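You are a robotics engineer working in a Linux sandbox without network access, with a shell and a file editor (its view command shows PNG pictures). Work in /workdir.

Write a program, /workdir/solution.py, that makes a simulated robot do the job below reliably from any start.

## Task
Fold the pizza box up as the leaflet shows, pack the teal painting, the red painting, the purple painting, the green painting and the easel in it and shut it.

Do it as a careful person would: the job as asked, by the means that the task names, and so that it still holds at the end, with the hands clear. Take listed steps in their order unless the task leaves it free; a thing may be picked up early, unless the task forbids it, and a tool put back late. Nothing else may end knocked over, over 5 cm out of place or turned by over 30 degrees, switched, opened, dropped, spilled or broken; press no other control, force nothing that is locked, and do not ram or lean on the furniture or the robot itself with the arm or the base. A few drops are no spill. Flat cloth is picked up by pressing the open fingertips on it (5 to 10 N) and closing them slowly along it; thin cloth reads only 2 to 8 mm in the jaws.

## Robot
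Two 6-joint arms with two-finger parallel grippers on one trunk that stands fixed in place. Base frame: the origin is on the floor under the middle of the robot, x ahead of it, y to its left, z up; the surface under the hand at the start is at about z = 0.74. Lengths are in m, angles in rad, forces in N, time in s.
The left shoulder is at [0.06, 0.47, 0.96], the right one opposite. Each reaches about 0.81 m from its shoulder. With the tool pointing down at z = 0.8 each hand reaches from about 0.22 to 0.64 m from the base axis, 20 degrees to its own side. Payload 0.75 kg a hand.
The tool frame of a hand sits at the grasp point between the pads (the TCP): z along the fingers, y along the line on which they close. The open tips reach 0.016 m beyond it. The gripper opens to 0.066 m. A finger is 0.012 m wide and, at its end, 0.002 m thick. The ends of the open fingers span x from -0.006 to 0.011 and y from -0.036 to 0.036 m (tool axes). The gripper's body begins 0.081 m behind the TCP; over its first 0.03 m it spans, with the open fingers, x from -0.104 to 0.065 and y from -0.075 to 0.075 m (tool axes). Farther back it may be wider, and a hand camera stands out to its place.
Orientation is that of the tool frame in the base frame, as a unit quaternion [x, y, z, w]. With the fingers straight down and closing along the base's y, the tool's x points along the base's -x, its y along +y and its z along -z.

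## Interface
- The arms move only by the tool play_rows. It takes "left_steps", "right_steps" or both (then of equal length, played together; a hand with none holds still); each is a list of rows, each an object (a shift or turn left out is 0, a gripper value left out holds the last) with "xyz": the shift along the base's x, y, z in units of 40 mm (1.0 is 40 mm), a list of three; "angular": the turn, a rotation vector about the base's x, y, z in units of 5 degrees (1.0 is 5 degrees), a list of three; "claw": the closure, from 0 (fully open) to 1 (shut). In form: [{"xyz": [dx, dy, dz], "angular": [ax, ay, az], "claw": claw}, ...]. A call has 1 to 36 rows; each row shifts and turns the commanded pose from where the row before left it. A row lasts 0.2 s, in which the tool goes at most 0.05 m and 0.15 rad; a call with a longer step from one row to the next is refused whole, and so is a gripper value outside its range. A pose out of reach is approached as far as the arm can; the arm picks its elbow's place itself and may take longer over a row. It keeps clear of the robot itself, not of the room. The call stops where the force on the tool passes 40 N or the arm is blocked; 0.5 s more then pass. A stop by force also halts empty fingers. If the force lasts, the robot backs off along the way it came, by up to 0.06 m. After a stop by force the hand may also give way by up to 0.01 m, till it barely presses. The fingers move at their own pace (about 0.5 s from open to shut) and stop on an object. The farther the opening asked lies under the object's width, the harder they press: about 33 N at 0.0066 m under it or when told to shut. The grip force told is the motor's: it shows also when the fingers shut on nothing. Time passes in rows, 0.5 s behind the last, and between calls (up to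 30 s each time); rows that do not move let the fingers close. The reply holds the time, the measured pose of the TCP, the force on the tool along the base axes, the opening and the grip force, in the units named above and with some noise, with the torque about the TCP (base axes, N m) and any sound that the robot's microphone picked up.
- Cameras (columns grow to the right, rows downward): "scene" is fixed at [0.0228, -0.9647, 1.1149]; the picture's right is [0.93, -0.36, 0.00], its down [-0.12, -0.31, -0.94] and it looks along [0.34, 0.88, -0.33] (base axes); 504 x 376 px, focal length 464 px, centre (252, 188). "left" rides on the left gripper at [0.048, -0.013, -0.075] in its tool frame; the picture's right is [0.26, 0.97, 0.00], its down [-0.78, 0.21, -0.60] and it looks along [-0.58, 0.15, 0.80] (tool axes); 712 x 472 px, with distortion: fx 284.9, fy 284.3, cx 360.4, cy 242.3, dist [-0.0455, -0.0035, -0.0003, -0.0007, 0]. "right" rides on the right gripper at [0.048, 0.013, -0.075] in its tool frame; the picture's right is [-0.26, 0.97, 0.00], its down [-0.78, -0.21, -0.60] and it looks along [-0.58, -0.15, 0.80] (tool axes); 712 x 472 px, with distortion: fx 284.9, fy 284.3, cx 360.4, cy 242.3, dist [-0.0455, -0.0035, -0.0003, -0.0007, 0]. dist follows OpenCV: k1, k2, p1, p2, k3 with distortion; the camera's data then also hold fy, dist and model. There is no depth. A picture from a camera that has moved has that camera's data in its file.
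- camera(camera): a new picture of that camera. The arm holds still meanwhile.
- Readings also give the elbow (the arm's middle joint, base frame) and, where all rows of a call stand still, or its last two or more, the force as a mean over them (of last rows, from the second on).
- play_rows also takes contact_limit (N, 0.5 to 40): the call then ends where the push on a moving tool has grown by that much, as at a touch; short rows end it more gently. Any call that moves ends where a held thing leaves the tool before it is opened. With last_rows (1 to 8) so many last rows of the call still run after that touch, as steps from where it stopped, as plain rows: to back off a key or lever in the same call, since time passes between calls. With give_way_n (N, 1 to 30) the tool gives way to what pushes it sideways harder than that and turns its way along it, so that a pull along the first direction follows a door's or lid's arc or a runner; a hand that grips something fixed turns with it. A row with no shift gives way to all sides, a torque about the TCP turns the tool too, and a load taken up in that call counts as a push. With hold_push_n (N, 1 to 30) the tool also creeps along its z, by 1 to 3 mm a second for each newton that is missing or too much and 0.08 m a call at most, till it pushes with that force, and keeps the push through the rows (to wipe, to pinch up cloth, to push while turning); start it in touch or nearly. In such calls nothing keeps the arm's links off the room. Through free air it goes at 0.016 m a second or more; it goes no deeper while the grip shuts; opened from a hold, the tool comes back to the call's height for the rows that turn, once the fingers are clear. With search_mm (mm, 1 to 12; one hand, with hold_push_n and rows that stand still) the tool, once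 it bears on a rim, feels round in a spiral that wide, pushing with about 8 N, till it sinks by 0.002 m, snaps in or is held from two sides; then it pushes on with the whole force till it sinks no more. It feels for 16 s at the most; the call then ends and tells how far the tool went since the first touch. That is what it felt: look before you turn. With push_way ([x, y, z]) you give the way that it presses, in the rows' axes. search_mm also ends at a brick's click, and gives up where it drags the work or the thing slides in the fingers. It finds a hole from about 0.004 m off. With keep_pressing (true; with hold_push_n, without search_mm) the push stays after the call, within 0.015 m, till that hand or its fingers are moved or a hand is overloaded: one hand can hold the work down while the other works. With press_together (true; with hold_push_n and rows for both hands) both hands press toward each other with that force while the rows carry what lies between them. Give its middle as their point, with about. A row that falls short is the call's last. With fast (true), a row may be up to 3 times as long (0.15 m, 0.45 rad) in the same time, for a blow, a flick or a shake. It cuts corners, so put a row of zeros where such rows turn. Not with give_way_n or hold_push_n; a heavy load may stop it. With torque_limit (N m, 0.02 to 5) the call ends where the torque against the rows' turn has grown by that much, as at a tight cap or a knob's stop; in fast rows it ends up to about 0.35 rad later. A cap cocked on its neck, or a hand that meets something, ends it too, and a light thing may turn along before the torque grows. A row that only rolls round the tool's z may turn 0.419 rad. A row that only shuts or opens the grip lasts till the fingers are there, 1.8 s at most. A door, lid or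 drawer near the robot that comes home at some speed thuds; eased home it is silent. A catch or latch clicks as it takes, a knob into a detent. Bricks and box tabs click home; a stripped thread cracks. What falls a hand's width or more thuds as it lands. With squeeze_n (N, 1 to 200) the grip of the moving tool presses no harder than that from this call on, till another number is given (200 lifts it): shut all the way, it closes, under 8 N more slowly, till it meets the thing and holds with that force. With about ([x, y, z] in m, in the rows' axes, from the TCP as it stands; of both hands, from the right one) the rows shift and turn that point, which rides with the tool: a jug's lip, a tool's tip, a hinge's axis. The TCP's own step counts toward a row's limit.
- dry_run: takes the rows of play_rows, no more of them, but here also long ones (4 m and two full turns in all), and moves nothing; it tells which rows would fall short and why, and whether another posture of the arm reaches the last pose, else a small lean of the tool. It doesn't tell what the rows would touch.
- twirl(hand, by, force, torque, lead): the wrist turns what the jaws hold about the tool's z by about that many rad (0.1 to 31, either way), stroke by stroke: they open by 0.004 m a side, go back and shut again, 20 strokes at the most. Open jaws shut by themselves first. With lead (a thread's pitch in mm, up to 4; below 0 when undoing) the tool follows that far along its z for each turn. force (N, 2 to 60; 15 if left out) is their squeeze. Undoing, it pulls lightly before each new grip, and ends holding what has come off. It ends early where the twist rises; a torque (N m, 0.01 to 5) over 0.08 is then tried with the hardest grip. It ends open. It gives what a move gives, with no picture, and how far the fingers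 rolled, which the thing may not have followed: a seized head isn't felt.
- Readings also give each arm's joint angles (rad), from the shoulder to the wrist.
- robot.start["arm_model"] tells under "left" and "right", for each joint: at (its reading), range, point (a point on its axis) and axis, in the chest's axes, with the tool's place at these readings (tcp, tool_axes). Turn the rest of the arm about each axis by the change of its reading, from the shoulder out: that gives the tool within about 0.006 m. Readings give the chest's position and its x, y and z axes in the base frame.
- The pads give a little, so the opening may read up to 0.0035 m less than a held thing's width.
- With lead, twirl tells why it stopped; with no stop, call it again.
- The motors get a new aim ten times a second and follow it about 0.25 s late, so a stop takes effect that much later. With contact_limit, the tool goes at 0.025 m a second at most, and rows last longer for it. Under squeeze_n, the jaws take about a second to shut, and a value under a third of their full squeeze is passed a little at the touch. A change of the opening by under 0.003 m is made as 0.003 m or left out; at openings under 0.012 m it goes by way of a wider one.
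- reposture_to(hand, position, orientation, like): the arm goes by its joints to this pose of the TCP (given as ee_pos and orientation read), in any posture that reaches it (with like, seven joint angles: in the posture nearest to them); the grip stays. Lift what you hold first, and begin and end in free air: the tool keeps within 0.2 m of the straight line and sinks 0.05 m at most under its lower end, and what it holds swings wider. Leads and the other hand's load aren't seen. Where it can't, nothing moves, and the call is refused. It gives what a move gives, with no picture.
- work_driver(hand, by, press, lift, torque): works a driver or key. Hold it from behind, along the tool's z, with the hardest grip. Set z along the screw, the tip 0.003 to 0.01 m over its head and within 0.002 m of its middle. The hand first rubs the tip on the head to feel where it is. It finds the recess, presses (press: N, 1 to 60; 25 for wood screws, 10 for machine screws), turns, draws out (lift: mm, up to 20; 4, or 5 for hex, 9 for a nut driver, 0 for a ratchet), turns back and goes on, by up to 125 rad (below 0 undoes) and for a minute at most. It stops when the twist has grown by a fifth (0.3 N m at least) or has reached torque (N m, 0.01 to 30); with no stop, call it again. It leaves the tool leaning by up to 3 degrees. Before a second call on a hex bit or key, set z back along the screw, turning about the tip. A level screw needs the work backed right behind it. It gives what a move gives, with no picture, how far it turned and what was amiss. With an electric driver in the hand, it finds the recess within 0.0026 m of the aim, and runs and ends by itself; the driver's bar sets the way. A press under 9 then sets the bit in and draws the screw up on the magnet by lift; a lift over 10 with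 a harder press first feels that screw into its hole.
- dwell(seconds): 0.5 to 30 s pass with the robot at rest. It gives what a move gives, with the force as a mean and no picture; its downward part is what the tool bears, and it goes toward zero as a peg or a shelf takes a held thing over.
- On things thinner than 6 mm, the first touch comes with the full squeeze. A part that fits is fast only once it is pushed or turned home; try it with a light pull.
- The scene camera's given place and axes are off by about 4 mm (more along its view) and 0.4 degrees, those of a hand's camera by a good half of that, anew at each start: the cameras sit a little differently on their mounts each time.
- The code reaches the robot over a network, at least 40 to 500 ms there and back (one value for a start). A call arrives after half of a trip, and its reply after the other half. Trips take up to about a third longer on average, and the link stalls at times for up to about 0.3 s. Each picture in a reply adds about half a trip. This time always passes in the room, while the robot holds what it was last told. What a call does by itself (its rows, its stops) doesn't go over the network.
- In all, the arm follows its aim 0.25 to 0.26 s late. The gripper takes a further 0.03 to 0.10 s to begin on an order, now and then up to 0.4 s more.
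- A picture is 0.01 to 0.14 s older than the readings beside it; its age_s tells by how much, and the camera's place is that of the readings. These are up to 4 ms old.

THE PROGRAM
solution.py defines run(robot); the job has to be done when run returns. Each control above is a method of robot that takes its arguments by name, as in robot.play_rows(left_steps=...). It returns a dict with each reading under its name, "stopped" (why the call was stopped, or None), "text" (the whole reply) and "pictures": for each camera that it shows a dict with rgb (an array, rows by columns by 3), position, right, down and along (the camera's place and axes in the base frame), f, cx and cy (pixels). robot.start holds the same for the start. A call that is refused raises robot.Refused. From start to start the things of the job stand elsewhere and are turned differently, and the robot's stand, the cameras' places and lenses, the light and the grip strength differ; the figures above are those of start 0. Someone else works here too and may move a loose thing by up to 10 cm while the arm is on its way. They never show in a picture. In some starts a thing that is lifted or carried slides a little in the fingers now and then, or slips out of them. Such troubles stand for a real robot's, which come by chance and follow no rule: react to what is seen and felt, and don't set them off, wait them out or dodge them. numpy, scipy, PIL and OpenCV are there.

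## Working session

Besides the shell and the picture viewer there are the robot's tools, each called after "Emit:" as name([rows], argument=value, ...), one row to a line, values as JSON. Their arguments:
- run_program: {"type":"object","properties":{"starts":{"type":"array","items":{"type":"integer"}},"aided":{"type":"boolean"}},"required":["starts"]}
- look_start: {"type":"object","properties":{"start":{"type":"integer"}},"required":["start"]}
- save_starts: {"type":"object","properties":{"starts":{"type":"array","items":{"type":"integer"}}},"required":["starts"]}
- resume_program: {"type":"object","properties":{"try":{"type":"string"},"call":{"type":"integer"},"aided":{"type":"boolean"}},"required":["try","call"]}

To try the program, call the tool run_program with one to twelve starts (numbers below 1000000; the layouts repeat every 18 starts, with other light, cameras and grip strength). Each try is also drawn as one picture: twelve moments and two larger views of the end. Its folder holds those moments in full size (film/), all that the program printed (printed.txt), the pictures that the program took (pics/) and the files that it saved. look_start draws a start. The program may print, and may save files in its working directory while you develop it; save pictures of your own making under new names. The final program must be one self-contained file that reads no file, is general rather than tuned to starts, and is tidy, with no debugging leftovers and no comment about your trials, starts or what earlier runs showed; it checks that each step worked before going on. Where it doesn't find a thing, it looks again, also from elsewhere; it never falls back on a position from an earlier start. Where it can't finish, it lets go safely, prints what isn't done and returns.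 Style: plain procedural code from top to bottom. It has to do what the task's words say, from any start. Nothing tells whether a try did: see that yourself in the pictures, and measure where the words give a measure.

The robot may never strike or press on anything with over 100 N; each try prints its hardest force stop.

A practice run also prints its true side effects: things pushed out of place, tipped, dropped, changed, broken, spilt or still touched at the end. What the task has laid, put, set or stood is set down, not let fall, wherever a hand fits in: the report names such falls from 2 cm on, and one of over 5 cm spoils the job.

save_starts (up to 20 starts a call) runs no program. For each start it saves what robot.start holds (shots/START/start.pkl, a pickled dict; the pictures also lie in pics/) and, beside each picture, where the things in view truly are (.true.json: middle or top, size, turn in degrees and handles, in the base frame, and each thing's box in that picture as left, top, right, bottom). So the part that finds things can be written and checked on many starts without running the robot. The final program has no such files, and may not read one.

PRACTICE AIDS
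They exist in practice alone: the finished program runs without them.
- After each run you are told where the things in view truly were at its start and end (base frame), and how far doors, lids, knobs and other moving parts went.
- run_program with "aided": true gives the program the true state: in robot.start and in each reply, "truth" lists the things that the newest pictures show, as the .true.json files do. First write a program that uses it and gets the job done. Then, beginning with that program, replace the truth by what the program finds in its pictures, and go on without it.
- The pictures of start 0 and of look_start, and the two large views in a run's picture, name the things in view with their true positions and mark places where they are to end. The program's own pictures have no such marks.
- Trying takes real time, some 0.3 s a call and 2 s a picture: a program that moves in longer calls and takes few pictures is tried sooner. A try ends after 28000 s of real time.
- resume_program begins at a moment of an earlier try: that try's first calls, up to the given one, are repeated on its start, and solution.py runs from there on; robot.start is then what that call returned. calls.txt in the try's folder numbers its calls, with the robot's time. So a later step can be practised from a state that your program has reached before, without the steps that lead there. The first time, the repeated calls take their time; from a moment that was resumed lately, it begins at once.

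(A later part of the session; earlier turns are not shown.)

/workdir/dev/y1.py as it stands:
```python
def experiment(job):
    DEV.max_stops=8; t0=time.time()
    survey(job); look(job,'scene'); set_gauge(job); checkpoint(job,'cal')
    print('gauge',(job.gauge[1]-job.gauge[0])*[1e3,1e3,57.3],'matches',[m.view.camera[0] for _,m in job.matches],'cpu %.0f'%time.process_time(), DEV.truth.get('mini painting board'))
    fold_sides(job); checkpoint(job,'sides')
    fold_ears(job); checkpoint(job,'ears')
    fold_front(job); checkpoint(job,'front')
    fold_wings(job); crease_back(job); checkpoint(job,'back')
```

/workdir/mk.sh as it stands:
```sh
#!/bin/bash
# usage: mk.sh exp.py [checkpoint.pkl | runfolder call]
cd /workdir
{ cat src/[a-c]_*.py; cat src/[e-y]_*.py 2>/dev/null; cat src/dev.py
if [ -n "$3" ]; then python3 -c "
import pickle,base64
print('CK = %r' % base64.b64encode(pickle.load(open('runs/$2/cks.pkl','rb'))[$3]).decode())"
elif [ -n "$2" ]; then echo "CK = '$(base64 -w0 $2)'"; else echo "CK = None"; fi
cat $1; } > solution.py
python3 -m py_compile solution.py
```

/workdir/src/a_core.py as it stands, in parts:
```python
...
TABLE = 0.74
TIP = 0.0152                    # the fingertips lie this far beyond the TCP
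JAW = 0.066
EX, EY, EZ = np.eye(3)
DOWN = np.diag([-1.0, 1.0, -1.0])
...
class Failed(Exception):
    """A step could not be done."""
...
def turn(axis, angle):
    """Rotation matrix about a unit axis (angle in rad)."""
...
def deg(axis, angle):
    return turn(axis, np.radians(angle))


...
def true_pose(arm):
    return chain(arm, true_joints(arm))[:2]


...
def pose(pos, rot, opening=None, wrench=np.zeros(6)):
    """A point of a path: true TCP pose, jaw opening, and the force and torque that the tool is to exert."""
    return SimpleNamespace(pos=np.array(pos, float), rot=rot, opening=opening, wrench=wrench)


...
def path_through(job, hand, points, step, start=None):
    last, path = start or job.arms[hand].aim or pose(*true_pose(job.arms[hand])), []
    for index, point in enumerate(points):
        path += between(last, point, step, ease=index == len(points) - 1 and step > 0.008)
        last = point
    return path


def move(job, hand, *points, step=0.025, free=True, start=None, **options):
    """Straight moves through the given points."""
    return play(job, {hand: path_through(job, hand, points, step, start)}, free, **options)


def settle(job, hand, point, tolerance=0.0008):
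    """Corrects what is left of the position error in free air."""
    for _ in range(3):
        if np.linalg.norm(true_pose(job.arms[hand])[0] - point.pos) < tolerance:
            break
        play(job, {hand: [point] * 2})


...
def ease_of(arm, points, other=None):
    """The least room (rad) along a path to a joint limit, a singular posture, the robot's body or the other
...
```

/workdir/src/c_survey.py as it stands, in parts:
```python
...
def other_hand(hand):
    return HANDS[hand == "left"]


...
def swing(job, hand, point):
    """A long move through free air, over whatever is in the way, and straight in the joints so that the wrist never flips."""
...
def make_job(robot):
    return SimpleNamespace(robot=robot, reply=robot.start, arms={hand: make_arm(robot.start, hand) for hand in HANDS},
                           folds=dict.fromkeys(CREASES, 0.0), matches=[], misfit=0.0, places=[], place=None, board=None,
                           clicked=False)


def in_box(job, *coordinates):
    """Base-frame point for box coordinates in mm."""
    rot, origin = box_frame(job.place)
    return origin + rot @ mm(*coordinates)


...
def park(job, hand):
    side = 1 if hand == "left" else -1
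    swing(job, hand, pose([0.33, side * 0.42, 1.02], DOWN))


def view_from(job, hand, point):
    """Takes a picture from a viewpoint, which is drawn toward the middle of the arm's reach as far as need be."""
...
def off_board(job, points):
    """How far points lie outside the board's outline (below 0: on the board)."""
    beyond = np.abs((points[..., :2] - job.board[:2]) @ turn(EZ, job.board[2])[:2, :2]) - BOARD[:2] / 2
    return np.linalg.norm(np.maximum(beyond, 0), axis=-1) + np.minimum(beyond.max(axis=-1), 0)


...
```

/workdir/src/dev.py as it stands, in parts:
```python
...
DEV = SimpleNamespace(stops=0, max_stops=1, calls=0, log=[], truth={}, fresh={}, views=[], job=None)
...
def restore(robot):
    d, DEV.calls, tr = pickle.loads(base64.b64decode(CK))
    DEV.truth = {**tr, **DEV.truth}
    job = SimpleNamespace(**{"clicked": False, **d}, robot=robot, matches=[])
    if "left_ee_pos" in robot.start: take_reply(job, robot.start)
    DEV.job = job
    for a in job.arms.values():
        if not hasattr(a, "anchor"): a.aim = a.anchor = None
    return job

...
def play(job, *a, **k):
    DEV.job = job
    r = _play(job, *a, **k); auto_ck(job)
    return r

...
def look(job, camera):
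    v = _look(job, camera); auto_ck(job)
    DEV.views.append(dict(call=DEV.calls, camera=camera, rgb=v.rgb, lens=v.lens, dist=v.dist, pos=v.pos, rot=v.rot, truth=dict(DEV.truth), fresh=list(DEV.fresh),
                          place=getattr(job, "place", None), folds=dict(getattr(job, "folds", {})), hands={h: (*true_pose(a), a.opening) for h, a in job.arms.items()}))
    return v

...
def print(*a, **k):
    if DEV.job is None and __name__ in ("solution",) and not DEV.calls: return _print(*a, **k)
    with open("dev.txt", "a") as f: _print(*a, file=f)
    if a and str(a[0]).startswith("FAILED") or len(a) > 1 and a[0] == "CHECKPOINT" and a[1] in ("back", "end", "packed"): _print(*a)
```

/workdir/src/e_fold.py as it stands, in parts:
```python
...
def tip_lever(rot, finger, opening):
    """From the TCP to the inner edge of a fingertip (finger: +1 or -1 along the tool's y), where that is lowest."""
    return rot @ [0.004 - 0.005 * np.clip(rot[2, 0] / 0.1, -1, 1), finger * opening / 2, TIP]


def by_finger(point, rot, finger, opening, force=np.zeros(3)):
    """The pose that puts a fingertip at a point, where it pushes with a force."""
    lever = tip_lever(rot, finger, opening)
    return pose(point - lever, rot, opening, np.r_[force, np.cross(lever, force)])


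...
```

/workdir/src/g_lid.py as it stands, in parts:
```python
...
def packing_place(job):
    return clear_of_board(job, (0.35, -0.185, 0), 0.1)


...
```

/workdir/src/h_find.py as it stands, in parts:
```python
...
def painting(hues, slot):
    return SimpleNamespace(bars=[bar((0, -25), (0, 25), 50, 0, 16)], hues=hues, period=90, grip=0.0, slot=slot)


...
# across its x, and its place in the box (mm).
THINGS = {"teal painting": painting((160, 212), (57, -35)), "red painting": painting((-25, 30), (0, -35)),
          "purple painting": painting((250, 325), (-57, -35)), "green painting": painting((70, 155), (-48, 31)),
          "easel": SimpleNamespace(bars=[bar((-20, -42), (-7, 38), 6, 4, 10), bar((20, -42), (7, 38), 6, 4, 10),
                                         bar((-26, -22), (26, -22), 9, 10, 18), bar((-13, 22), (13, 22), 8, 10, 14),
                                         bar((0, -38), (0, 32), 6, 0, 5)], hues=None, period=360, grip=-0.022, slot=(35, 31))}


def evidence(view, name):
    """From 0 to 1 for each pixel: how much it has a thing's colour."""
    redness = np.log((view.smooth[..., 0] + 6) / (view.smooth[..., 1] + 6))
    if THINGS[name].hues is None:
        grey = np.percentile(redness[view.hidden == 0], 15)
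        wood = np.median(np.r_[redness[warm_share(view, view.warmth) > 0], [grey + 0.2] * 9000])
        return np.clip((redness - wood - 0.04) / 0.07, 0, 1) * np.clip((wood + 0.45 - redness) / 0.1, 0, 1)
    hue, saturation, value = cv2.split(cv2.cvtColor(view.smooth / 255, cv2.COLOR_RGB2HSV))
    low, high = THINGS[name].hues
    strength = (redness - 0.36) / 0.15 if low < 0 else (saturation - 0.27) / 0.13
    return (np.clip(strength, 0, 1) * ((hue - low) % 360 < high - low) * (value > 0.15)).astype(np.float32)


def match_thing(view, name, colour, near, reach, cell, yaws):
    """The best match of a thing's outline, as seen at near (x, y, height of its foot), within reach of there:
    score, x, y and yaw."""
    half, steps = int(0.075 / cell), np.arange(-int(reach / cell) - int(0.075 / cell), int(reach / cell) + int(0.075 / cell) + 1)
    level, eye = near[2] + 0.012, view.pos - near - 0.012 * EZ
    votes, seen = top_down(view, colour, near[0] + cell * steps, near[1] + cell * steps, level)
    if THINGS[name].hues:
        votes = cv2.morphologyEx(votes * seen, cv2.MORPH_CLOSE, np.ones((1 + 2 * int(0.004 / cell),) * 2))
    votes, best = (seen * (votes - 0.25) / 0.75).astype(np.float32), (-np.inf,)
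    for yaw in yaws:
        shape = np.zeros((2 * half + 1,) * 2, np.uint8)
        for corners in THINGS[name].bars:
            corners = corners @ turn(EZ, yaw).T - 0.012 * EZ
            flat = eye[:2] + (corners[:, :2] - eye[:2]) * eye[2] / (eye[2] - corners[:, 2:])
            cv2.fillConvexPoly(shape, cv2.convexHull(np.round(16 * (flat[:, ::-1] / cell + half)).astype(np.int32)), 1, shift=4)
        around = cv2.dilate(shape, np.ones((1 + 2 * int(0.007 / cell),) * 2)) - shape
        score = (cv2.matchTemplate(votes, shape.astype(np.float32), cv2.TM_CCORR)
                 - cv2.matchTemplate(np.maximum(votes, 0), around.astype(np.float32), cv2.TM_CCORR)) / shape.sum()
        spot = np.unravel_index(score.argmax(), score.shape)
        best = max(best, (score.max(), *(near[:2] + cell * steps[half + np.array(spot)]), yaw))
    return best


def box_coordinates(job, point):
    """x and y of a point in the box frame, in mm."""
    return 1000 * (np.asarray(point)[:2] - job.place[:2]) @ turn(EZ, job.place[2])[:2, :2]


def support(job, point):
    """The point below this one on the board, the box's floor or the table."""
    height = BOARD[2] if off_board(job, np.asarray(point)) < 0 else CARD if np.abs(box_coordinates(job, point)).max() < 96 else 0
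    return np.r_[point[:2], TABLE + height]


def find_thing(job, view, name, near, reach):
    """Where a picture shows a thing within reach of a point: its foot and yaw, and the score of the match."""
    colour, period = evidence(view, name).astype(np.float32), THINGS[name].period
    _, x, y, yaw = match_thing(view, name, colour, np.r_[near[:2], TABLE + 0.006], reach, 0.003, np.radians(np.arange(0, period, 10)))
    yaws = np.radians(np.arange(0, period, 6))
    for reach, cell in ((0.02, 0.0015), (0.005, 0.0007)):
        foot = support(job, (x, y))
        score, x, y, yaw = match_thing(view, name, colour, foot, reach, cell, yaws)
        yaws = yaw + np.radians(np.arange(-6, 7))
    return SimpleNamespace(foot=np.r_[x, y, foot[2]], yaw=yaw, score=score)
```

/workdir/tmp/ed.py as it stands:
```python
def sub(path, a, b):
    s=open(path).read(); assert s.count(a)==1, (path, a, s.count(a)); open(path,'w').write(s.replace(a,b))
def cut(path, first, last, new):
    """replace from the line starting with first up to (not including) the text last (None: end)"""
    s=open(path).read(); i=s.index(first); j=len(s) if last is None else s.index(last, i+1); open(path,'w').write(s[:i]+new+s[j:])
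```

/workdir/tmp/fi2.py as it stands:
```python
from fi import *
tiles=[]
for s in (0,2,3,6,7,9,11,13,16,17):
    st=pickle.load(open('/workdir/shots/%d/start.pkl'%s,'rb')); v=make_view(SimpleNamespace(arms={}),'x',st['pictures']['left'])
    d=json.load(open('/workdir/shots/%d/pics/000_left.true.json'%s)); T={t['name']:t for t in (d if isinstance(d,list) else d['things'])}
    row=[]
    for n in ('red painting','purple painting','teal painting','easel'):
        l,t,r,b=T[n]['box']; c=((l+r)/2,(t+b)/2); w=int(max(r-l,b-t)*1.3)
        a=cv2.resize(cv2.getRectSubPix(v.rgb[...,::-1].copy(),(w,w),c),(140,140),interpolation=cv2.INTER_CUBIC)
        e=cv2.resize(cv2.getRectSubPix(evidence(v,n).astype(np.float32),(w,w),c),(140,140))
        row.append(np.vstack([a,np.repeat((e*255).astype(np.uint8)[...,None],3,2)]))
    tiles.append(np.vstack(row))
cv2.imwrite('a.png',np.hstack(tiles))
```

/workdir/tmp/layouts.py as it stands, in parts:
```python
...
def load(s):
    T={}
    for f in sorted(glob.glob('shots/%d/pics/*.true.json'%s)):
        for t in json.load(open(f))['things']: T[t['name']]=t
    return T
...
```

View /workdir/tmp/a.png

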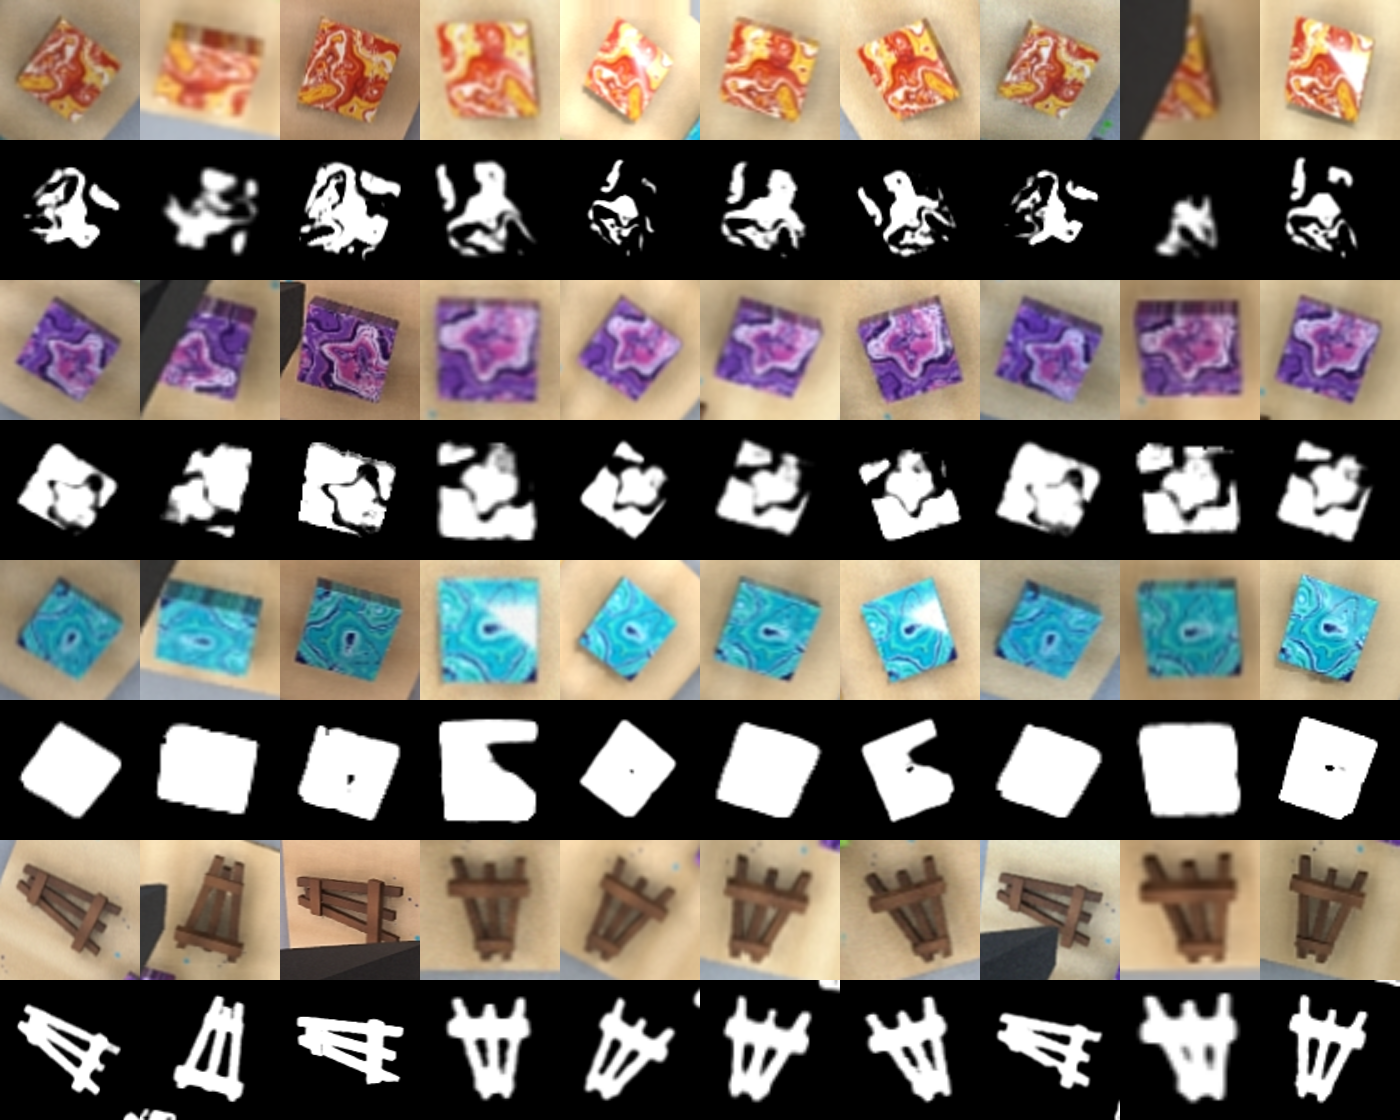

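```bash
cd /workdir/tmp; python3 - <<'EOF'
from ed import *
cut('/workdir/src/h_find.py','def evidence(view, name):','def match_thing(','''def evidence(view, name):
    """From 0 to 1 for each pixel: how much it has a thing's colour, and not that of the table, the board or the card."""
    tint = np.log((view.smooth[..., :2] + 6) / (view.smooth[..., 1:] + 6))
    grey = np.median(np.vstack([tint[(np.abs(view.warmth) < 0.06) & (view.hidden == 0)], [[-0.02, -0.04]] * 2000]), axis=0)
    wood = np.median(np.vstack([tint[np.abs(tint - grey - [0.18, 0.27]).max(axis=2) < 0.13], [grey + [0.18, 0.27]] * 2000]), axis=0)
    hue = cv2.cvtColor(view.smooth / 255, cv2.COLOR_RGB2HSV)[..., 0]
    low, high = THINGS[name].hues
    if name == "easel":
        redder = tint[..., 0] - wood[0]
        strength = np.minimum((redder - 0.04) / 0.07, (0.45 - redder) / 0.1)
    else:
        between = np.clip((tint - grey) @ (wood - grey) / np.sum((wood - grey) ** 2), 0, 1.15)
        strength = (np.linalg.norm(tint - grey - between[..., None] * (wood - grey), axis=2) - 0.1) / (0.25 if low < 0 else 0.12)
    return (np.clip(strength, 0, 1) * ((hue - low) % 360 < high - low) * (view.light > 20)).astype(np.float32)


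''')
sub('/workdir/src/h_find.py','painting((160, 212)','painting((150, 228)')
sub('/workdir/src/h_find.py','painting((-25, 30)','painting((-10, 58)')
sub('/workdir/src/h_find.py','painting((250, 325)','painting((240, 352)')
sub('/workdir/src/h_find.py','painting((70, 155)','painting((62, 150)')
sub('/workdir/src/h_find.py','hues=None, period=360','hues=(-5, 45), period=360')
sub('/workdir/src/h_find.py','if THINGS[name].hues:','if name != "easel":')
sub('/workdir/src/h_find.py','evidence(view, name).astype(np.float32), THINGS','evidence(view, name), THINGS')
EOF
cd ..; ./mk.sh dev/y1.py; cd tmp; python3 fi2.py; python3 fi.py | cut -c1-140
```

```text
0 l te 0.94 e0 y0 h0.0 | re 0.77 e2 y-1 h0.0 | pu 0.94 e1 y-1 h0.0 | gr 0.95 e1 y0 h0.0 | ea 0.76 e4 y-0 h0.0 1.1s
0 r te (0.00) | re 0.43 e4 y-2 h0.0 | pu (0.00) | gr 0.76 e1 y-4 h0.0 | ea 0.44 e11 y-1 h0.1 1.1s
1 l te 0.93 e1 y-4 h0.0 | re 0.83 e1 y-2 h0.0 | pu 0.93 e0 y-4 h0.0 | gr 0.95 e1 y-4 h0.0 | ea 0.74 e5 y-4 h0.0 1.1s
1 r te (0.00) | re 0.00 e201 y0 h0.0 | pu (0.00) | gr 0.90 e2 y2 h0.0 | ea 0.79 e6 y1 h0.0 1.1s
2 l te 0.88 e1 y0 h0.0 | re 0.60 e1 y0 h0.0 | pu 0.49 e6 y-1 h0.2 | gr 0.92 e1 y1 h0.0 | ea 0.81 e4 y1 h0.0 1.1s
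2 r te 0.57 e3 y-5 h0.3 | re (0.00) | pu (0.00) | gr (0.00) | ea (0.00) 1.1s
3 l te 0.94 e2 y6 h0.0 | re 0.87 e2 y5 h0.0 | pu 0.95 e2 y2 h0.0 | gr 0.91 e2 y4 h0.0 | ea 0.77 e5 y3 h0.0 1.1s
3 r te 0.08 e17 y6 h0.4 | re 0.78 e2 y-2 h0.0 | pu (0.00) | gr 0.91 e1 y1 h0.0 | ea 0.25 e125 y11 h0.1 1.0s
4 l te 0.76 e5 y-4 h0.0 | re 0.05 e188 y15 h0.0 | pu 0.92 e1 y-4 h0.0 | gr 0.87 e3 y-3 h0.0 | ea 0.63 e18 y-3 h0.0 1.1s
4 r te (0.00) | re (0.06) | pu 0.01 e10 y-1 h0.1 | gr 0.92 e1 y-1 h0.0 | ea 0.40 e1 y17 h0.0 1.1s
5 l te 0.87 e2 y2 h0.0 | re 0.73 e2 y3 h0.2 | pu 0.91 e1 y4 h0.0 | gr 0.38 e11 y2 h0.3 | ea 0.80 e6 y1 h0.0 1.1s
5 r te 0.00 e322 y21 h0.1 | re 0.89 e3 y-2 h0.0 | pu 0.17 e13 y-7 h0.6 | gr 0.58 e1 y-13 h0.2 | ea (0.20) 1.0s
6 l te 0.83 e1 y-3 h0.0 | re 0.64 e0 y-3 h0.0 | pu 0.95 e1 y-1 h0.0 | gr 0.95 e0 y-4 h0.0 | ea 0.74 e1 y-4 h0.0 1.0s
6 r te 0.00 e233 y-17 h0.0 | re 0.42 e2 y-2 h0.0 | pu 0.68 e1 y-9 h0.1 | gr 0.90 e1 y-3 h0.0 | ea 0.77 e7 y-5 h0.0 1.0s
7 l te 0.94 e2 y1 h0.0 | re 0.53 e3 y0 h0.0 | pu 0.92 e1 y0 h0.0 | gr 0.96 e1 y0 h0.0 | ea 0.77 e7 y-1 h0.0 1.1s
7 r te 0.00 e261 y-23 h0.0 | re 0.01 e203 y42 h0.0 | pu 0.71 e2 y6 h0.1 | gr 0.95 e2 y5 h0.0 | ea 0.69 e9 y3 h0.0 1.0s
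8 l te (0.00) | re (0.00) | pu (0.00) | gr (0.00) | ea (0.00) 0.9s
8 r te (0.01) | re (0.00) | pu (0.00) | gr 0.92 e2 y-7 h0.1 | ea 0.75 e6 y-5 h0.0 1.0s
9 l te 0.88 e2 y-1 h0.0 | re 0.76 e1 y1 h0.0 | pu 0.93 e1 y0 h0.0 | gr 0.94 e1 y-2 h0.0 | ea 0.78 e5 y-2 h0.0 1.1s
9 r te 0.70 e1 y-11 h0.2 | re 0.77 e3 y-11 h0.1 | pu (0.00) | gr (0.00) | ea (0.25) 1.1s
10 l te 0.96 e1 y2 h0.0 | re 0.90 e2 y1 h0.0 | pu 0.96 e3 y2 h0.0 | gr 0.96 e2 y2 h0.0 | ea 0.81 e2 y3 h0.0 1.1s
10 r te (0.01) | re 0.00 e231 y-8 h0.0 | pu (0.00) | gr (0.00) | ea (0.07) 1.1s
11 l te 0.84 e1 y4 h0.0 | re 0.83 e1 y3 h0.0 | pu 0.89 e1 y3 h0.0 | gr 0.70 e6 y3 h0.1 | ea 0.75 e6 y4 h0.0 1.1s
11 r te 0.87 e2 y-1 h0.1 | re 0.84 e1 y0 h0.0 | pu 0.95 e2 y1 h0.0 | gr 0.29 e13 y0 h0.2 | ea 0.18 e120 y20 h0.2 1.0s
12 l te 0.00 e197 y8 h0.0 | re 0.80 e3 y-1 h0.0 | pu 0.70 e3 y-2 h0.0 | gr 0.95 e1 y-2 h0.0 | ea 0.75 e7 y-1 h0.0 1.0s
12 r te 0.83 e2 y4 h0.0 | re 0.76 e2 y2 h0.0 | pu 0.86 e0 y5 h0.0 | gr 0.93 e2 y5 h0.0 | ea 0.66 e4 y4 h0.0 1.0s
13 l te 0.90 e1 y-4 h0.0 | re 0.75 e2 y-5 h0.0 | pu 0.94 e2 y-3 h0.0 | gr 0.95 e2 y-4 h0.0 | ea 0.76 e4 y-5 h0.2 0.8s
13 r te (0.00) | re (0.00) | pu (0.00) | gr (0.00) | ea 0.05 e27 y-4 h0.0 1.2s
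14 l te 0.00 e398 y20 h0.0 | re (0.00) | pu (0.00) | gr (0.00) | ea (0.00) 1.2s
14 r te 0.63 e1 y-11 h0.0 | re 0.55 e2 y-17 h0.0 | pu (0.00) | gr (0.01) | ea (0.21) 1.0s
15 l te (0.00) | re (0.00) | pu (0.00) | gr (0.00) | ea (0.00) 1.1s
15 r te 0.21 e15 y-1 h0.2 | re (0.07) | pu 0.96 e2 y1 h0.0 | gr (0.01) | ea 0.43 e1 y-3 h0.2 1.0s
16 l te 0.87 e1 y-1 h0.0 | re 0.22 e11 y-2 h0.3 | pu 0.87 e0 y-1 h0.0 | gr 0.91 e1 y-1 h0.0 | ea 0.78 e2 y0 h0.0 1.0s
16 r te 0.80 e1 y-5 h0.1 | re 0.35 e16 y-4 h0.1 | pu (0.00) | gr (0.00) | ea 0.49 e6 y-1 h0.0 1.2s
17 l te 0.95 e2 y-3 h0.0 | re 0.59 e1 y-3 h0.0 | pu 0.95 e2 y-3 h0.0 | gr 0.96 e1 y-3 h0.0 | ea 0.80 e5 y-4 h0.0 1.1s
17 r te 0.70 e1 y-11 h0.0 | re 0.63 e2 y-11 h0.0 | pu 0.44 e10 y0 h0.1 | gr 0.08 e18 y7 h0.2 | ea (0.19) 1.1s
```

View /workdir/tmp/a.png

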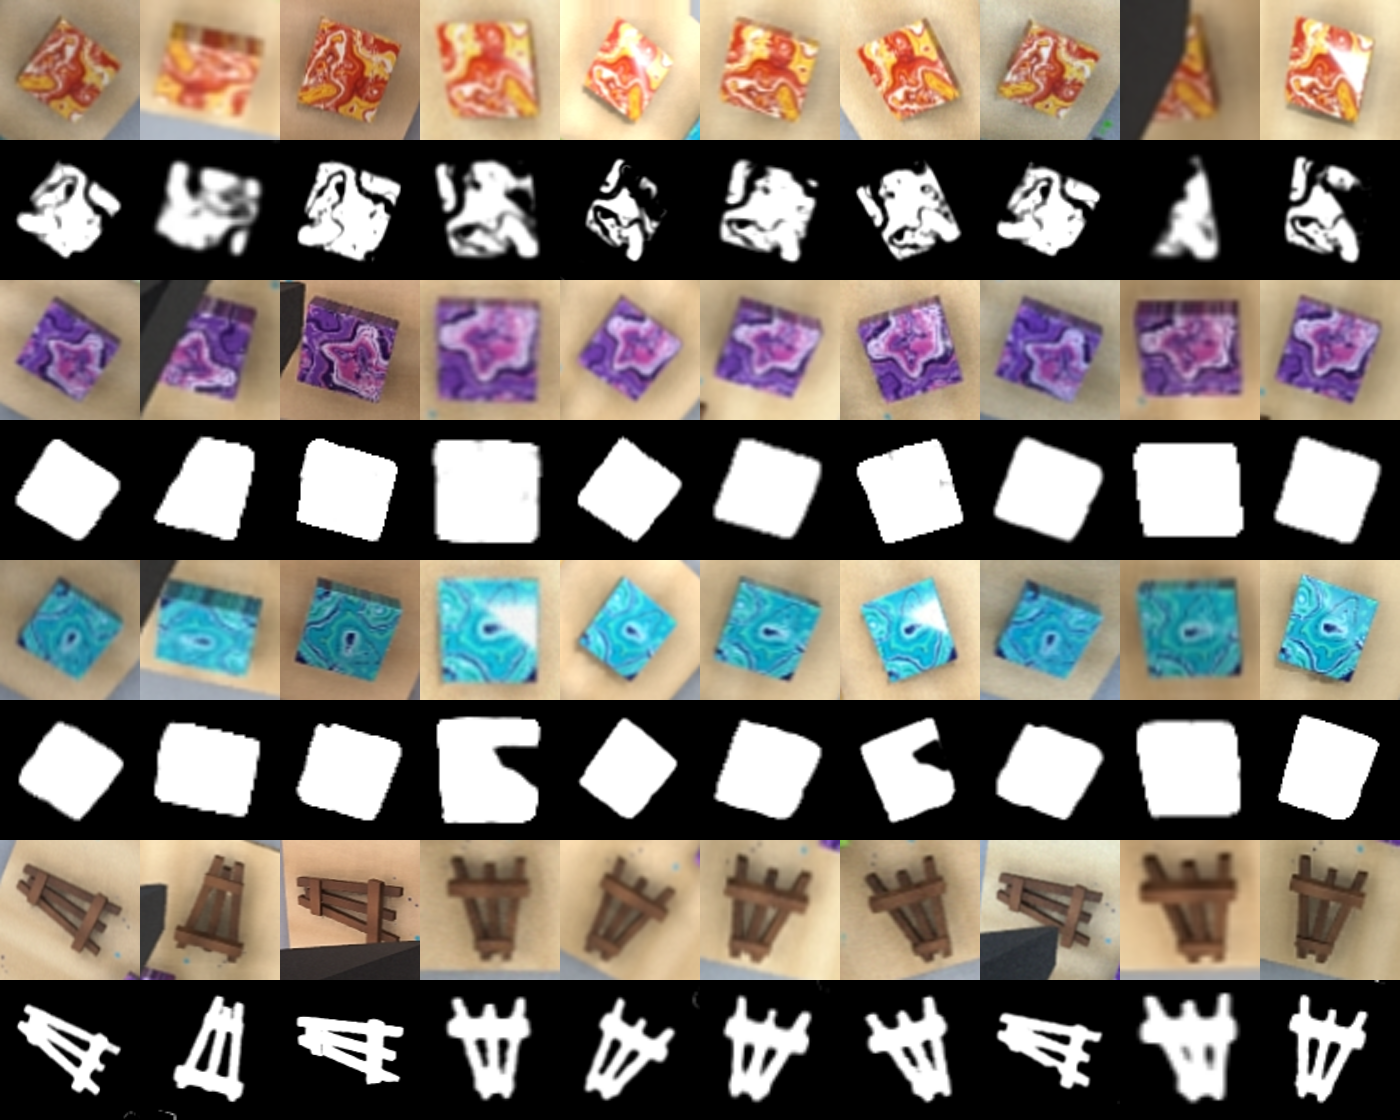

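```bash
cd /workdir; cat >> src/h_find.py <<'EOF'


def find_things(job, names):
    """Looks over the table, from more and more places, until these things have been seen well."""
    best = {}
    for number, (hand, x, y) in enumerate((("left", 0.38, 0.1), ("left", 0.38, 0.3), ("left", 0.52, 0.2), ("left", 0.27, 0.05),
                                           ("left", 0.27, 0.35), ("right", 0.3, -0.15), ("right", 0.42, -0.1), ("right", 0.3, -0.4))):
        park(job, other_hand(hand))
        view = view_from(job, hand, pose([x, y, 1.0], DOWN, JAW))
        for name in names:
            thing = find_thing(job, view, name, (x + 0.08, y), 0.3)
            if thing.score > max(best[name].score if name in best else 0, 0.4):
                best[name] = thing
        if len(best) == len(names) and (min(thing.score for thing in best.values()) > 0.65 or number > 1):
            job.things.update(best)
            for name in names: tell_thing(job, name, "found")
            return
    raise Failed("not found: the " + ", the ".join(name for name in names if name not in best))


def see_thing(job, hand, name, reach):
    """Measures a thing anew from where the hand is; tells how far it is from where it was thought to be."""
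    old = job.things[name]
    thing = find_thing(job, look(job, hand), name, old.foot, reach)
    if thing.score < 0.35:
        print("not seen", name, thing.score)
        return np.inf
    period = np.radians(THINGS[name].period)
    turned = (thing.yaw - old.yaw + period / 2) % period - period / 2
    thing.yaw, job.things[name] = old.yaw + turned, thing
    tell_thing(job, name, "seen")
    return np.linalg.norm(thing.foot - old.foot) + 0.05 * abs(turned)
EOF
cat > src/i_pack.py <<'EOF'


# ---------------------------------------------------------------- packing

def gripping(name, thing, hold, height=0.0, opening=JAW):
    """The pose with the jaws across a thing. hold: the hand's heading from the thing's yaw, and its lean back."""
    rot = turn(EZ, thing.yaw) @ deg(EZ, hold[0]) @ deg(EY, -hold[1]) @ DOWN
    return by_finger(thing.foot + turn(EZ, thing.yaw) @ [0, THINGS[name].grip, 0.005 + height], rot, 0, opening)


def lying(foot, heading, hold):
    """A thing as it lies when a hand with this heading has set it down."""
    return SimpleNamespace(foot=foot, yaw=np.radians(heading - hold[0]))


def corners_of(name, thing):
    return np.vstack(THINGS[name].bars) @ turn(EZ, thing.yaw).T + thing.foot


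def clearance(job, name, points):
    """How far points stay from the other things, seen from above."""
    gaps = [1.0]
    for other, thing in job.things.items():
        if other != name:
            size = np.abs(np.vstack(THINGS[other].bars)[:, :2]).max(axis=0)
            beyond = np.abs((points - thing.foot)[:, :2] @ turn(EZ, thing.yaw)[:2, :2]) - size
            gaps.append((np.linalg.norm(np.maximum(beyond, 0), axis=1) + np.minimum(beyond.max(axis=1), 0)).min())
    return min(gaps)


def fingers_at(point):
    """Points on the outside of the open fingers' ends."""
    return point.pos + np.array([(x, side * y, z) for x in (-0.004, 0.012) for side in (-1, 1)
                                 for y, z in ((0.035, TIP), (0.04, 0))]) @ point.rot.T


def carrying_path(job, name, thing, goal, hold):
    """The poses by which a thing is carried: low over the others, and higher only over the box's walls."""
    start, end = (gripping(name, place, hold, 0, 0.0) for place in (thing, goal))
    ground, path = [place.foot[2] - TABLE for place in (thing, goal)], [start]
    for share, point in zip(np.linspace(0, 1, 999), [start] + between(start, end, 0.015)):
        beside = np.abs(box_coordinates(job, point.pos)).max() / 1000 - 0.15
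        path.append(pose([*point.pos[:2], start.pos[2] - ground[0] + np.interp(beside, [0.01, 0.06], [0.066, 0.04])], point.rot, 0.0))
    return path + [gripping(name, goal, hold, 0.022, 0.0)]


def holds_for(job, hand, name, thing, tilts):
    """The holds by which a hand can reach a thing without touching the others."""
    holds = [(twist, tilt) for tilt in tilts for twist in ((90, 270) if name == "easel" else (0, 90, 180, 270))]
    return [hold for hold in holds if clearance(job, name, fingers_at(gripping(name, thing, hold))) > 0.001
            and ease_of(job.arms[hand], [gripping(name, thing, hold, 0.05), gripping(name, thing, hold)]) > 0.03]


def way_room(job, hand, name, thing, goal, hold):
    return ease_of(job.arms[hand], carrying_path(job, name, thing, goal, hold)[::3] + [gripping(name, goal, hold)])


def slot_of(job, name, hold):
    return lying(in_box(job, *THINGS[name].slot, 3), np.degrees(job.place[2]), hold)


def way_to_box(job, name, thing):
    """The hold by which the right hand can take a thing to its place in the box, or None."""
    for hold in holds_for(job, "right", name, thing, (0, 12, 24)):
        if way_room(job, "right", name, thing, slot_of(job, name, hold), hold) > 0.03:
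            return hold
    return None


def free_spots(job, name):
    """Level places between the arms where a thing can be set down, the handiest first."""
    radius, spots = (0.058 if name == "easel" else 0.046), []
    for point in np.mgrid[0.26:0.47:0.015, -0.04:0.17:0.015, 0:1].reshape(3, -1).T:
        gap = min(clearance(job, name, point[None]), np.abs(box_coordinates(job, point)).max() / 1000 - 0.115) - radius
        if gap > 0 and not -0.025 < off_board(job, point) < radius + 0.004:
            far = max(np.linalg.norm((point - arm.points[1])[:2]) for arm in job.arms.values())
            spots.append((far - 2 * min(gap, 0.015), *point))
    return [support(job, spot[1:]) for spot in sorted(spots)]


def plan_for(job, name):
    """The next move of a thing, as hand, hold and goal: into the box, or by the left hand to within the right one's reach."""
    thing = job.things[name]
    hold = way_to_box(job, name, thing)
    if hold:
        return "right", hold, slot_of(job, name, hold)
    holds = holds_for(job, "left", name, thing, (0, 12, 24, 33, 42, -12, -24))
    for spot in free_spots(job, name)[:12:2]:
        for hold in holds[:4]:
            for heading in (-70, -90, -45, -115, 0):
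                goal = lying(spot, heading, hold)
                if way_room(job, "left", name, thing, goal, hold) > 0.03 and way_to_box(job, name, goal):
                    return "left", hold, goal
    return None


def hover(job, hand, name, hold):
    """The highest pose over a thing, up to 0.1 m, that the arm can reach."""
    options = [gripping(name, job.things[name], hold, height) for height in (0.1, 0.08, 0.05)]
    return next((option for option in options if ease_of(job.arms[hand], [option]) > 0.03), options[-1])


def take(job, hand, name, hold):
    """Looks at a thing from far and from near, and grips it unless it has moved; tells if it is held."""
    arm = job.arms[hand]
    park(job, other_hand(hand))
    swing(job, hand, hover(job, hand, name, hold))
    shift = see_thing(job, hand, name, 0.14)
    if shift < 0.02:
        move(job, hand, gripping(name, job.things[name], hold, 0.03), step=0.012)
        shift = see_thing(job, hand, name, 0.14)
    if shift > 0.02:
        move(job, hand, pose(true_pose(arm)[0] + 0.02 * EZ, true_pose(arm)[1]))
        if shift == np.inf:
            find_things(job, [name])
        return False
    thing = job.things[name]
    move(job, hand, gripping(name, thing, hold, 0.017), step=0.006)
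    settle(job, hand, gripping(name, thing, hold, 0.017))
    if move(job, hand, gripping(name, thing, hold), step=0.005, free=False):
        play(job, {hand: [gripping(name, thing, hold, 0, 0.0)] * 7}, free=False, squeeze_n=20)
    say_grip(job, hand, name, "grip")
    if 0.034 < arm.opening < 0.058:
        return True
    release(job, hand, JAW)
    return False


def release(job, hand, opening):
    """Opens the jaws where they are, and lifts the hand."""
    pos, rot = true_pose(job.arms[hand])
    play(job, {hand: [pose(pos, rot, opening)] * 4}, free=False, squeeze_n=200)
    move(job, hand, pose(pos + 0.022 * EZ, rot, opening), step=0.006)
    move(job, hand, pose(pos + 0.045 * EZ, rot, opening), step=0.012)


def set_down(job, hand, name, hold, goal):
    """Carries the held thing to its goal, sets it down and looks where it lies; tells if it stayed in the jaws till then."""
    arm, path = job.arms[hand], carrying_path(job, name, job.things[name], goal, hold)
    path = path_through(job, hand, path[1:2], 0.007) + path[2:-1] + between(*path[-2:], 0.009, ease=True)
    held = (play(job, {hand: path}, carrying=True) and play(job, {hand: path[-1:] * 2}, carrying=True) and arm.opening > 0.03)
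    if held:
        move(job, hand, gripping(name, goal, hold, 0.0005, 0.0), step=0.004, free=False, carrying=True)
        say_grip(job, hand, name, "down")
        job.things[name] = goal
        release(job, hand, min(arm.opening + 0.009, JAW))
    else:
        job.things[name] = SimpleNamespace(foot=true_pose(arm)[0], yaw=goal.yaw)
        if arm.opening > 0.03:
            raise Failed("the %s hand was stopped while it carried the %s" % (hand, name))
    swing(job, hand, hover(job, hand, name, hold))
    if see_thing(job, hand, name, 0.14) == np.inf:
        find_things(job, [name])
    return held


def is_packed(job, name):
    """Whether a thing lies on the box's floor, clear of where the lid's wings and flap go."""
    corners = np.array([box_coordinates(job, corner) for corner in corners_of(name, job.things[name])])
    return np.abs(corners[:, 0]).max() < 87 and -80 < corners[:, 1].min() and corners[:, 1].max() < 68


def pack_things(job):
    """Packs the things in the order of their list; one is left for later only while others are in its way."""
    find_things(job, list(THINGS))
    todo = list(THINGS)
    for _ in range(40):
        if not todo:
            park(job, "left")
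            return
        name, plan = next(((name, plan) for name in todo for plan in [plan_for(job, name)] if plan), (todo[0], None))
        if plan is None:
            break
        hand, hold, goal = plan
        print("--", name, hand, hold, goal.foot * 1e3, np.degrees(goal.yaw))
        if take(job, hand, name, hold) and set_down(job, hand, name, hold, goal) and is_packed(job, name):
            todo.remove(name)
    raise Failed("not packed: the " + ", the ".join(todo))
EOF
python3 - <<'EOF'
import sys; sys.path.insert(0,'/workdir/tmp')
from ed import *
sub('/workdir/src/i_pack.py','''    ground, path = [place.foot[2] - TABLE for place in (thing, goal)], [start]
    for share, point in zip(np.linspace(0, 1, 999), [start] + between(start, end, 0.015)):
''','''    ground, path = start.pos[2] - thing.foot[2] + TABLE, [start]
    for point in [start] + between(start, end, 0.015):
''')
sub('/workdir/src/i_pack.py','start.pos[2] - ground[0] + np.interp','ground + np.interp')
sub('/workdir/src/c_survey.py','''clicked=False)''','''clicked=False, things={})''')
sub('/workdir/src/c_survey.py','''    side = 1 if hand == "left" else -1
    swing(job, hand, pose([0.33, side * 0.42, 1.02], DOWN))''','''    point = pose([0.33, 0.42 if hand == "left" else -0.42, 1.02], DOWN)
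    if np.linalg.norm(true_pose(job.arms[hand])[0] - point.pos) > 0.02:
        swing(job, hand, point)''')
sub('/workdir/src/dev.py','{"clicked": False, **d}','{"clicked": False, "things": {}, **d}')
EOF
cat >> src/dev.py <<'EOF'

def true_thing(job, name):
    t = DEV.truth[name]; (t0, c0) = job.gauge
    return np.r_[c0[:2] + turn(EZ, c0[2] - t0[2])[:2, :2] @ (np.array(t["centre"][:2]) - t0[:2]), t["foot_top_z"][0]], t["yaw"], t["tilt"]
def tell_thing(job, name, tag):
    th = job.things[name]; s = ""
    if name in DEV.truth and hasattr(job, "gauge"):
        p, yaw, tilt = true_thing(job, name); s = "err %s y%.0f tilt %s" % ((th.foot - p) * 1e3, (np.degrees(th.yaw) - yaw + 45) % 90 - 45, tilt)
    print(DEV.calls, tag, name[:5], th.foot * 1e3, "y%.0f s%.2f" % (np.degrees(th.yaw), th.score), "box", box_coordinates(job, th.foot), s)
def say_grip(job, hand, name, tag):
    a = job.arms[hand]; p, r = true_pose(a)
    print(DEV.calls, tag, hand, "tip", (p + tip_lever(r, 0, 0)) * 1e3, "op %.1f" % (a.opening * 1e3), "F", a.force, "t %.0f" % job.reply["time_s"])
EOF
cat > tmp/pl.py <<'EOF'
from fi import *
for s in (range(18) if len(sys.argv)<2 else map(int,sys.argv[1:])):
    st=pickle.load(open('/workdir/shots/%d/start.pkl'%s,'rb')); T={}
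    for cam in ('scene','right','left'):
        d=json.load(open('/workdir/shots/%d/pics/000_%s.true.json'%(s,cam))); T.update({t['name']:t for t in (d if isinstance(d,list) else d['things'])})
    job=make_job(SimpleNamespace(start=st)); b=T.get('mini painting board')
    job.board=np.r_[b['centre'][:2],np.radians(b['yaw']+90)]; job.place=packing_place(job)
    job.things={n:SimpleNamespace(foot=np.r_[T[n]['centre'][:2],0.749],yaw=np.radians(T[n]['yaw'])) for n in THINGS if n in T}
    todo=list(job.things); out=[]; t0=time.time()
    while todo:
        name, plan = next(((name, plan) for name in todo for plan in [plan_for(job, name)] if plan), (todo[0], None))
        if plan is None: out.append('NO PLAN %s %s'%(todo,[job.things[n].foot*1e3 for n in todo])); break
        hand,hold,goal=plan; job.things[name]=goal
        out.append('%s%s%d'%(name[0],hand[0].upper(),hold[1])+('' if hand=='right' else '(%.0f,%.0f)'%tuple(goal.foot[:2]*100)))
        if hand=='right': todo.remove(name); assert is_packed(job,name)
    print(s,len(job.things),' '.join(out),'%.0fs'%(time.time()-t0))
EOF
./mk.sh dev/y1.py; cd tmp; python3 pl.py
```

```text
0 5 tL0(26,0) tR0 rL0(26,0) rR0 pL0(26,0) pR0 gL0(26,0) gR0 eL0(26,0) eR0 2s
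1 5 tL0(26,0) tR0 rL0(26,0) rR0 pL0(26,0) pR0 gL0(26,0) gR0 eL0(26,0) eR0 1s
2 5 tL42(30,0) tR0 rL24(26,0) rR0 pL12(26,0) pR0 gL0(26,0) gR0 eL0(26,0) eR0 2s
3 5 tL0(26,0) tR0 rL0(26,0) rR0 pL0(26,0) pR0 gL0(26,0) gR0 eL0(26,-1) eR0 1s
4 5 tL0(26,0) tR0 rL0(26,0) rR0 pL0(26,0) pR0 gL0(26,0) gR0 eL0(26,0) eR0 2s
5 5 tL0(26,0) tR0 rL0(26,0) rR0 pL12(26,0) pR0 gL24(26,0) gR0 eL33(26,0) eR0 3s
6 5 tR0 rR0 pL0(29,0) pR0 gR12 eL0(29,0) eR0 1s
7 5 tL0(26,-1) tR0 rR12 pL0(26,-1) pR0 gR24 eL0(28,8) eR12 1sTraceback (most recent call last):
  File "/workdir/tmp/pl.py", line 7, in <module>
    job.board=np.r_[b['centre'][:2],np.radians(b['yaw']+90)]; job.place=packing_place(job)
                    ~^^^^^^^^^^
TypeError: 'NoneType' object is not subscriptable
```

```bash
cd /workdir/tmp; python3 - <<'EOF'
from ed import *
sub('/workdir/src/i_pack.py','spots.append((far - 2 * min(gap, 0.015), *point))','spots.append((far - 2 * min(gap, 0.015) + max(0.305 - point[0], 0), *point))')
sub('pl.py',"    job.board=np.r_","    if not b: print(s,'no board',list(T)); continue\n    job.board=np.r_")
EOF
cd ..; ./mk.sh dev/y1.py; cd tmp; python3 pl.py | cut -c1-250; python3 - <<'EOF'
import json
for s in range(18):
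    T={}
    for cam in ('scene','right','left'):
        d=json.load(open('/workdir/shots/%d/pics/000_%s.true.json'%(s,cam))); T.update({t['name']:t for t in (d if isinstance(d,list) else d['things'])})
    print(s,T['pizza box']['centre'][:2],T['pizza box']['yaw']%360-180,(T.get('mini painting board') or {}).get('centre'))
EOF
```

```text
0 5 tL0(30,0) tR0 rL0(30,0) rR0 pL0(30,0) pR0 gL0(30,0) gR0 eL0(30,0) eR0 2s
1 5 tL0(30,0) tR0 rL0(30,0) rR0 pL0(30,0) pR0 gL0(30,0) gR0 eL0(30,0) eR0 2s
2 5 tL42(30,0) tR0 rL24(30,0) rR0 pL12(30,0) pR0 gL0(30,0) gR0 eL0(30,0) eR0 2s
3 5 tL0(28,-1) tR0 rL0(28,-1) rR0 pL0(28,-1) pR0 gL0(28,-1) gR0 eL0(26,-1) eR0 2s
4 5 tL0(30,0) tR0 rL0(30,0) rR0 pL0(30,0) pR0 gL0(30,0) gR0 eL0(30,0) eR0 1s
5 5 tL0(30,0) tR0 rL0(30,0) rR0 pL12(30,0) pR0 gL24(30,0) gR0 eL33(30,0) eR0 2s
6 5 tR0 rR0 pL0(30,0) pR0 gR12 eL0(30,0) eR0 1s
7 5 tL0(29,-1) tR0 rR12 pL0(29,-1) pR0 gR24 eL0(32,6) eR12 1s
8 no board ['pizza box', 'teal painting', 'pizza box inside', 'red painting', 'purple painting', 'green painting', 'easel', 'pizza box inner wall', 'pizza box wall top', 'pizza box right front ear', 'pizza box front wall', 'pizza box right side', 'pi
9 5 tL0(30,0) tR0 rL0(30,0) rR0 pL0(30,0) pR0 gL0(30,0) gR0 eL12(30,0) eR0 2s
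10 5 tR0 rL0(32,2) rR0 pL0(32,2) pR0 gL0(32,2) gR0 eL0(32,2) eR0 2s
11 5 tR12 rR0 pL0(26,0) pR0 gR24 eL0(36,0) eR0 1s
12 5 tL0(30,0) tR0 rL0(30,0) rR0 pL0(30,0) pR0 gL0(30,0) gR0 eL0(30,0) eR0 2s
13 5 tL0(26,0) tR0 rL0(26,0) rR0 pL0(26,0) pR0 gR24 eR0 1s
14 no board ['pizza box', 'teal painting', 'pizza box inside', 'red painting', 'purple painting', 'green painting', 'easel', 'pizza box right front ear', 'pizza box right side', 'pizza box wall top', 'pizza box front wall', 'pizza box inner wall', 'p
15 no board ['pizza box', 'teal painting', 'pizza box inside', 'red painting', 'purple painting', 'green painting', 'easel', 'pizza box right side', 'pizza box right front ear', 'pizza box right back ear', 'pizza box front wall', 'pizza box wall top'
16 no board ['pizza box', 'teal painting', 'pizza box inside', 'red painting', 'purple painting', 'green painting', 'easel', 'pizza box front wall', 'pizza box wall top', 'pizza box left side', 'pizza box right side', 'pizza box inner wall', 'pizza b
17 5 tL0(30,0) tR0 rL0(30,0) rR0 pL0(30,0) pR0 gL0(30,0) gR0 eL0(30,0) eR0 2s
0 [0.319, -0.186] -22.0 [0.396, 0.275, 0.744]
1 [0.442, -0.183] 18.0 [0.442, 0.249, 0.744]
2 [0.424, -0.177] -22.0 [0.57, 0.169, 0.744]
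3 [0.347, -0.229] 26.0 [0.431, 0.17, 0.744]
4 [0.32, -0.2] 25.0 [0.407, 0.267, 0.744]
5 [0.465, -0.241] 4.0 [0.554, 0.1, 0.744]
6 [0.419, -0.271] -18.0 [0.4, 0.065, 0.744]
7 [0.358, -0.257] -38.0 [0.395, 0.124, 0.744]
8 [0.44, -0.277] 15.0 None
9 [0.356, -0.223] -5.0 [0.545, 0.219, 0.744]
10 [0.386, -0.319] 19.0 [0.387, 0.143, 0.744]
11 [0.449, -0.374] 1.0 [0.442, 0.097, 0.744]
12 [0.324, -0.139] 28.0 [0.379, 0.302, 0.744]
13 [0.336, -0.337] -9.0 [0.427, 0.082, 0.744]
14 [0.431, -0.329] -28.0 None
15 [0.469, -0.201] -16.0 None
16 [0.383, -0.211] 9.0 None
17 [0.393, -0.223] -34.0 [0.419, 0.221, 0.744]
```

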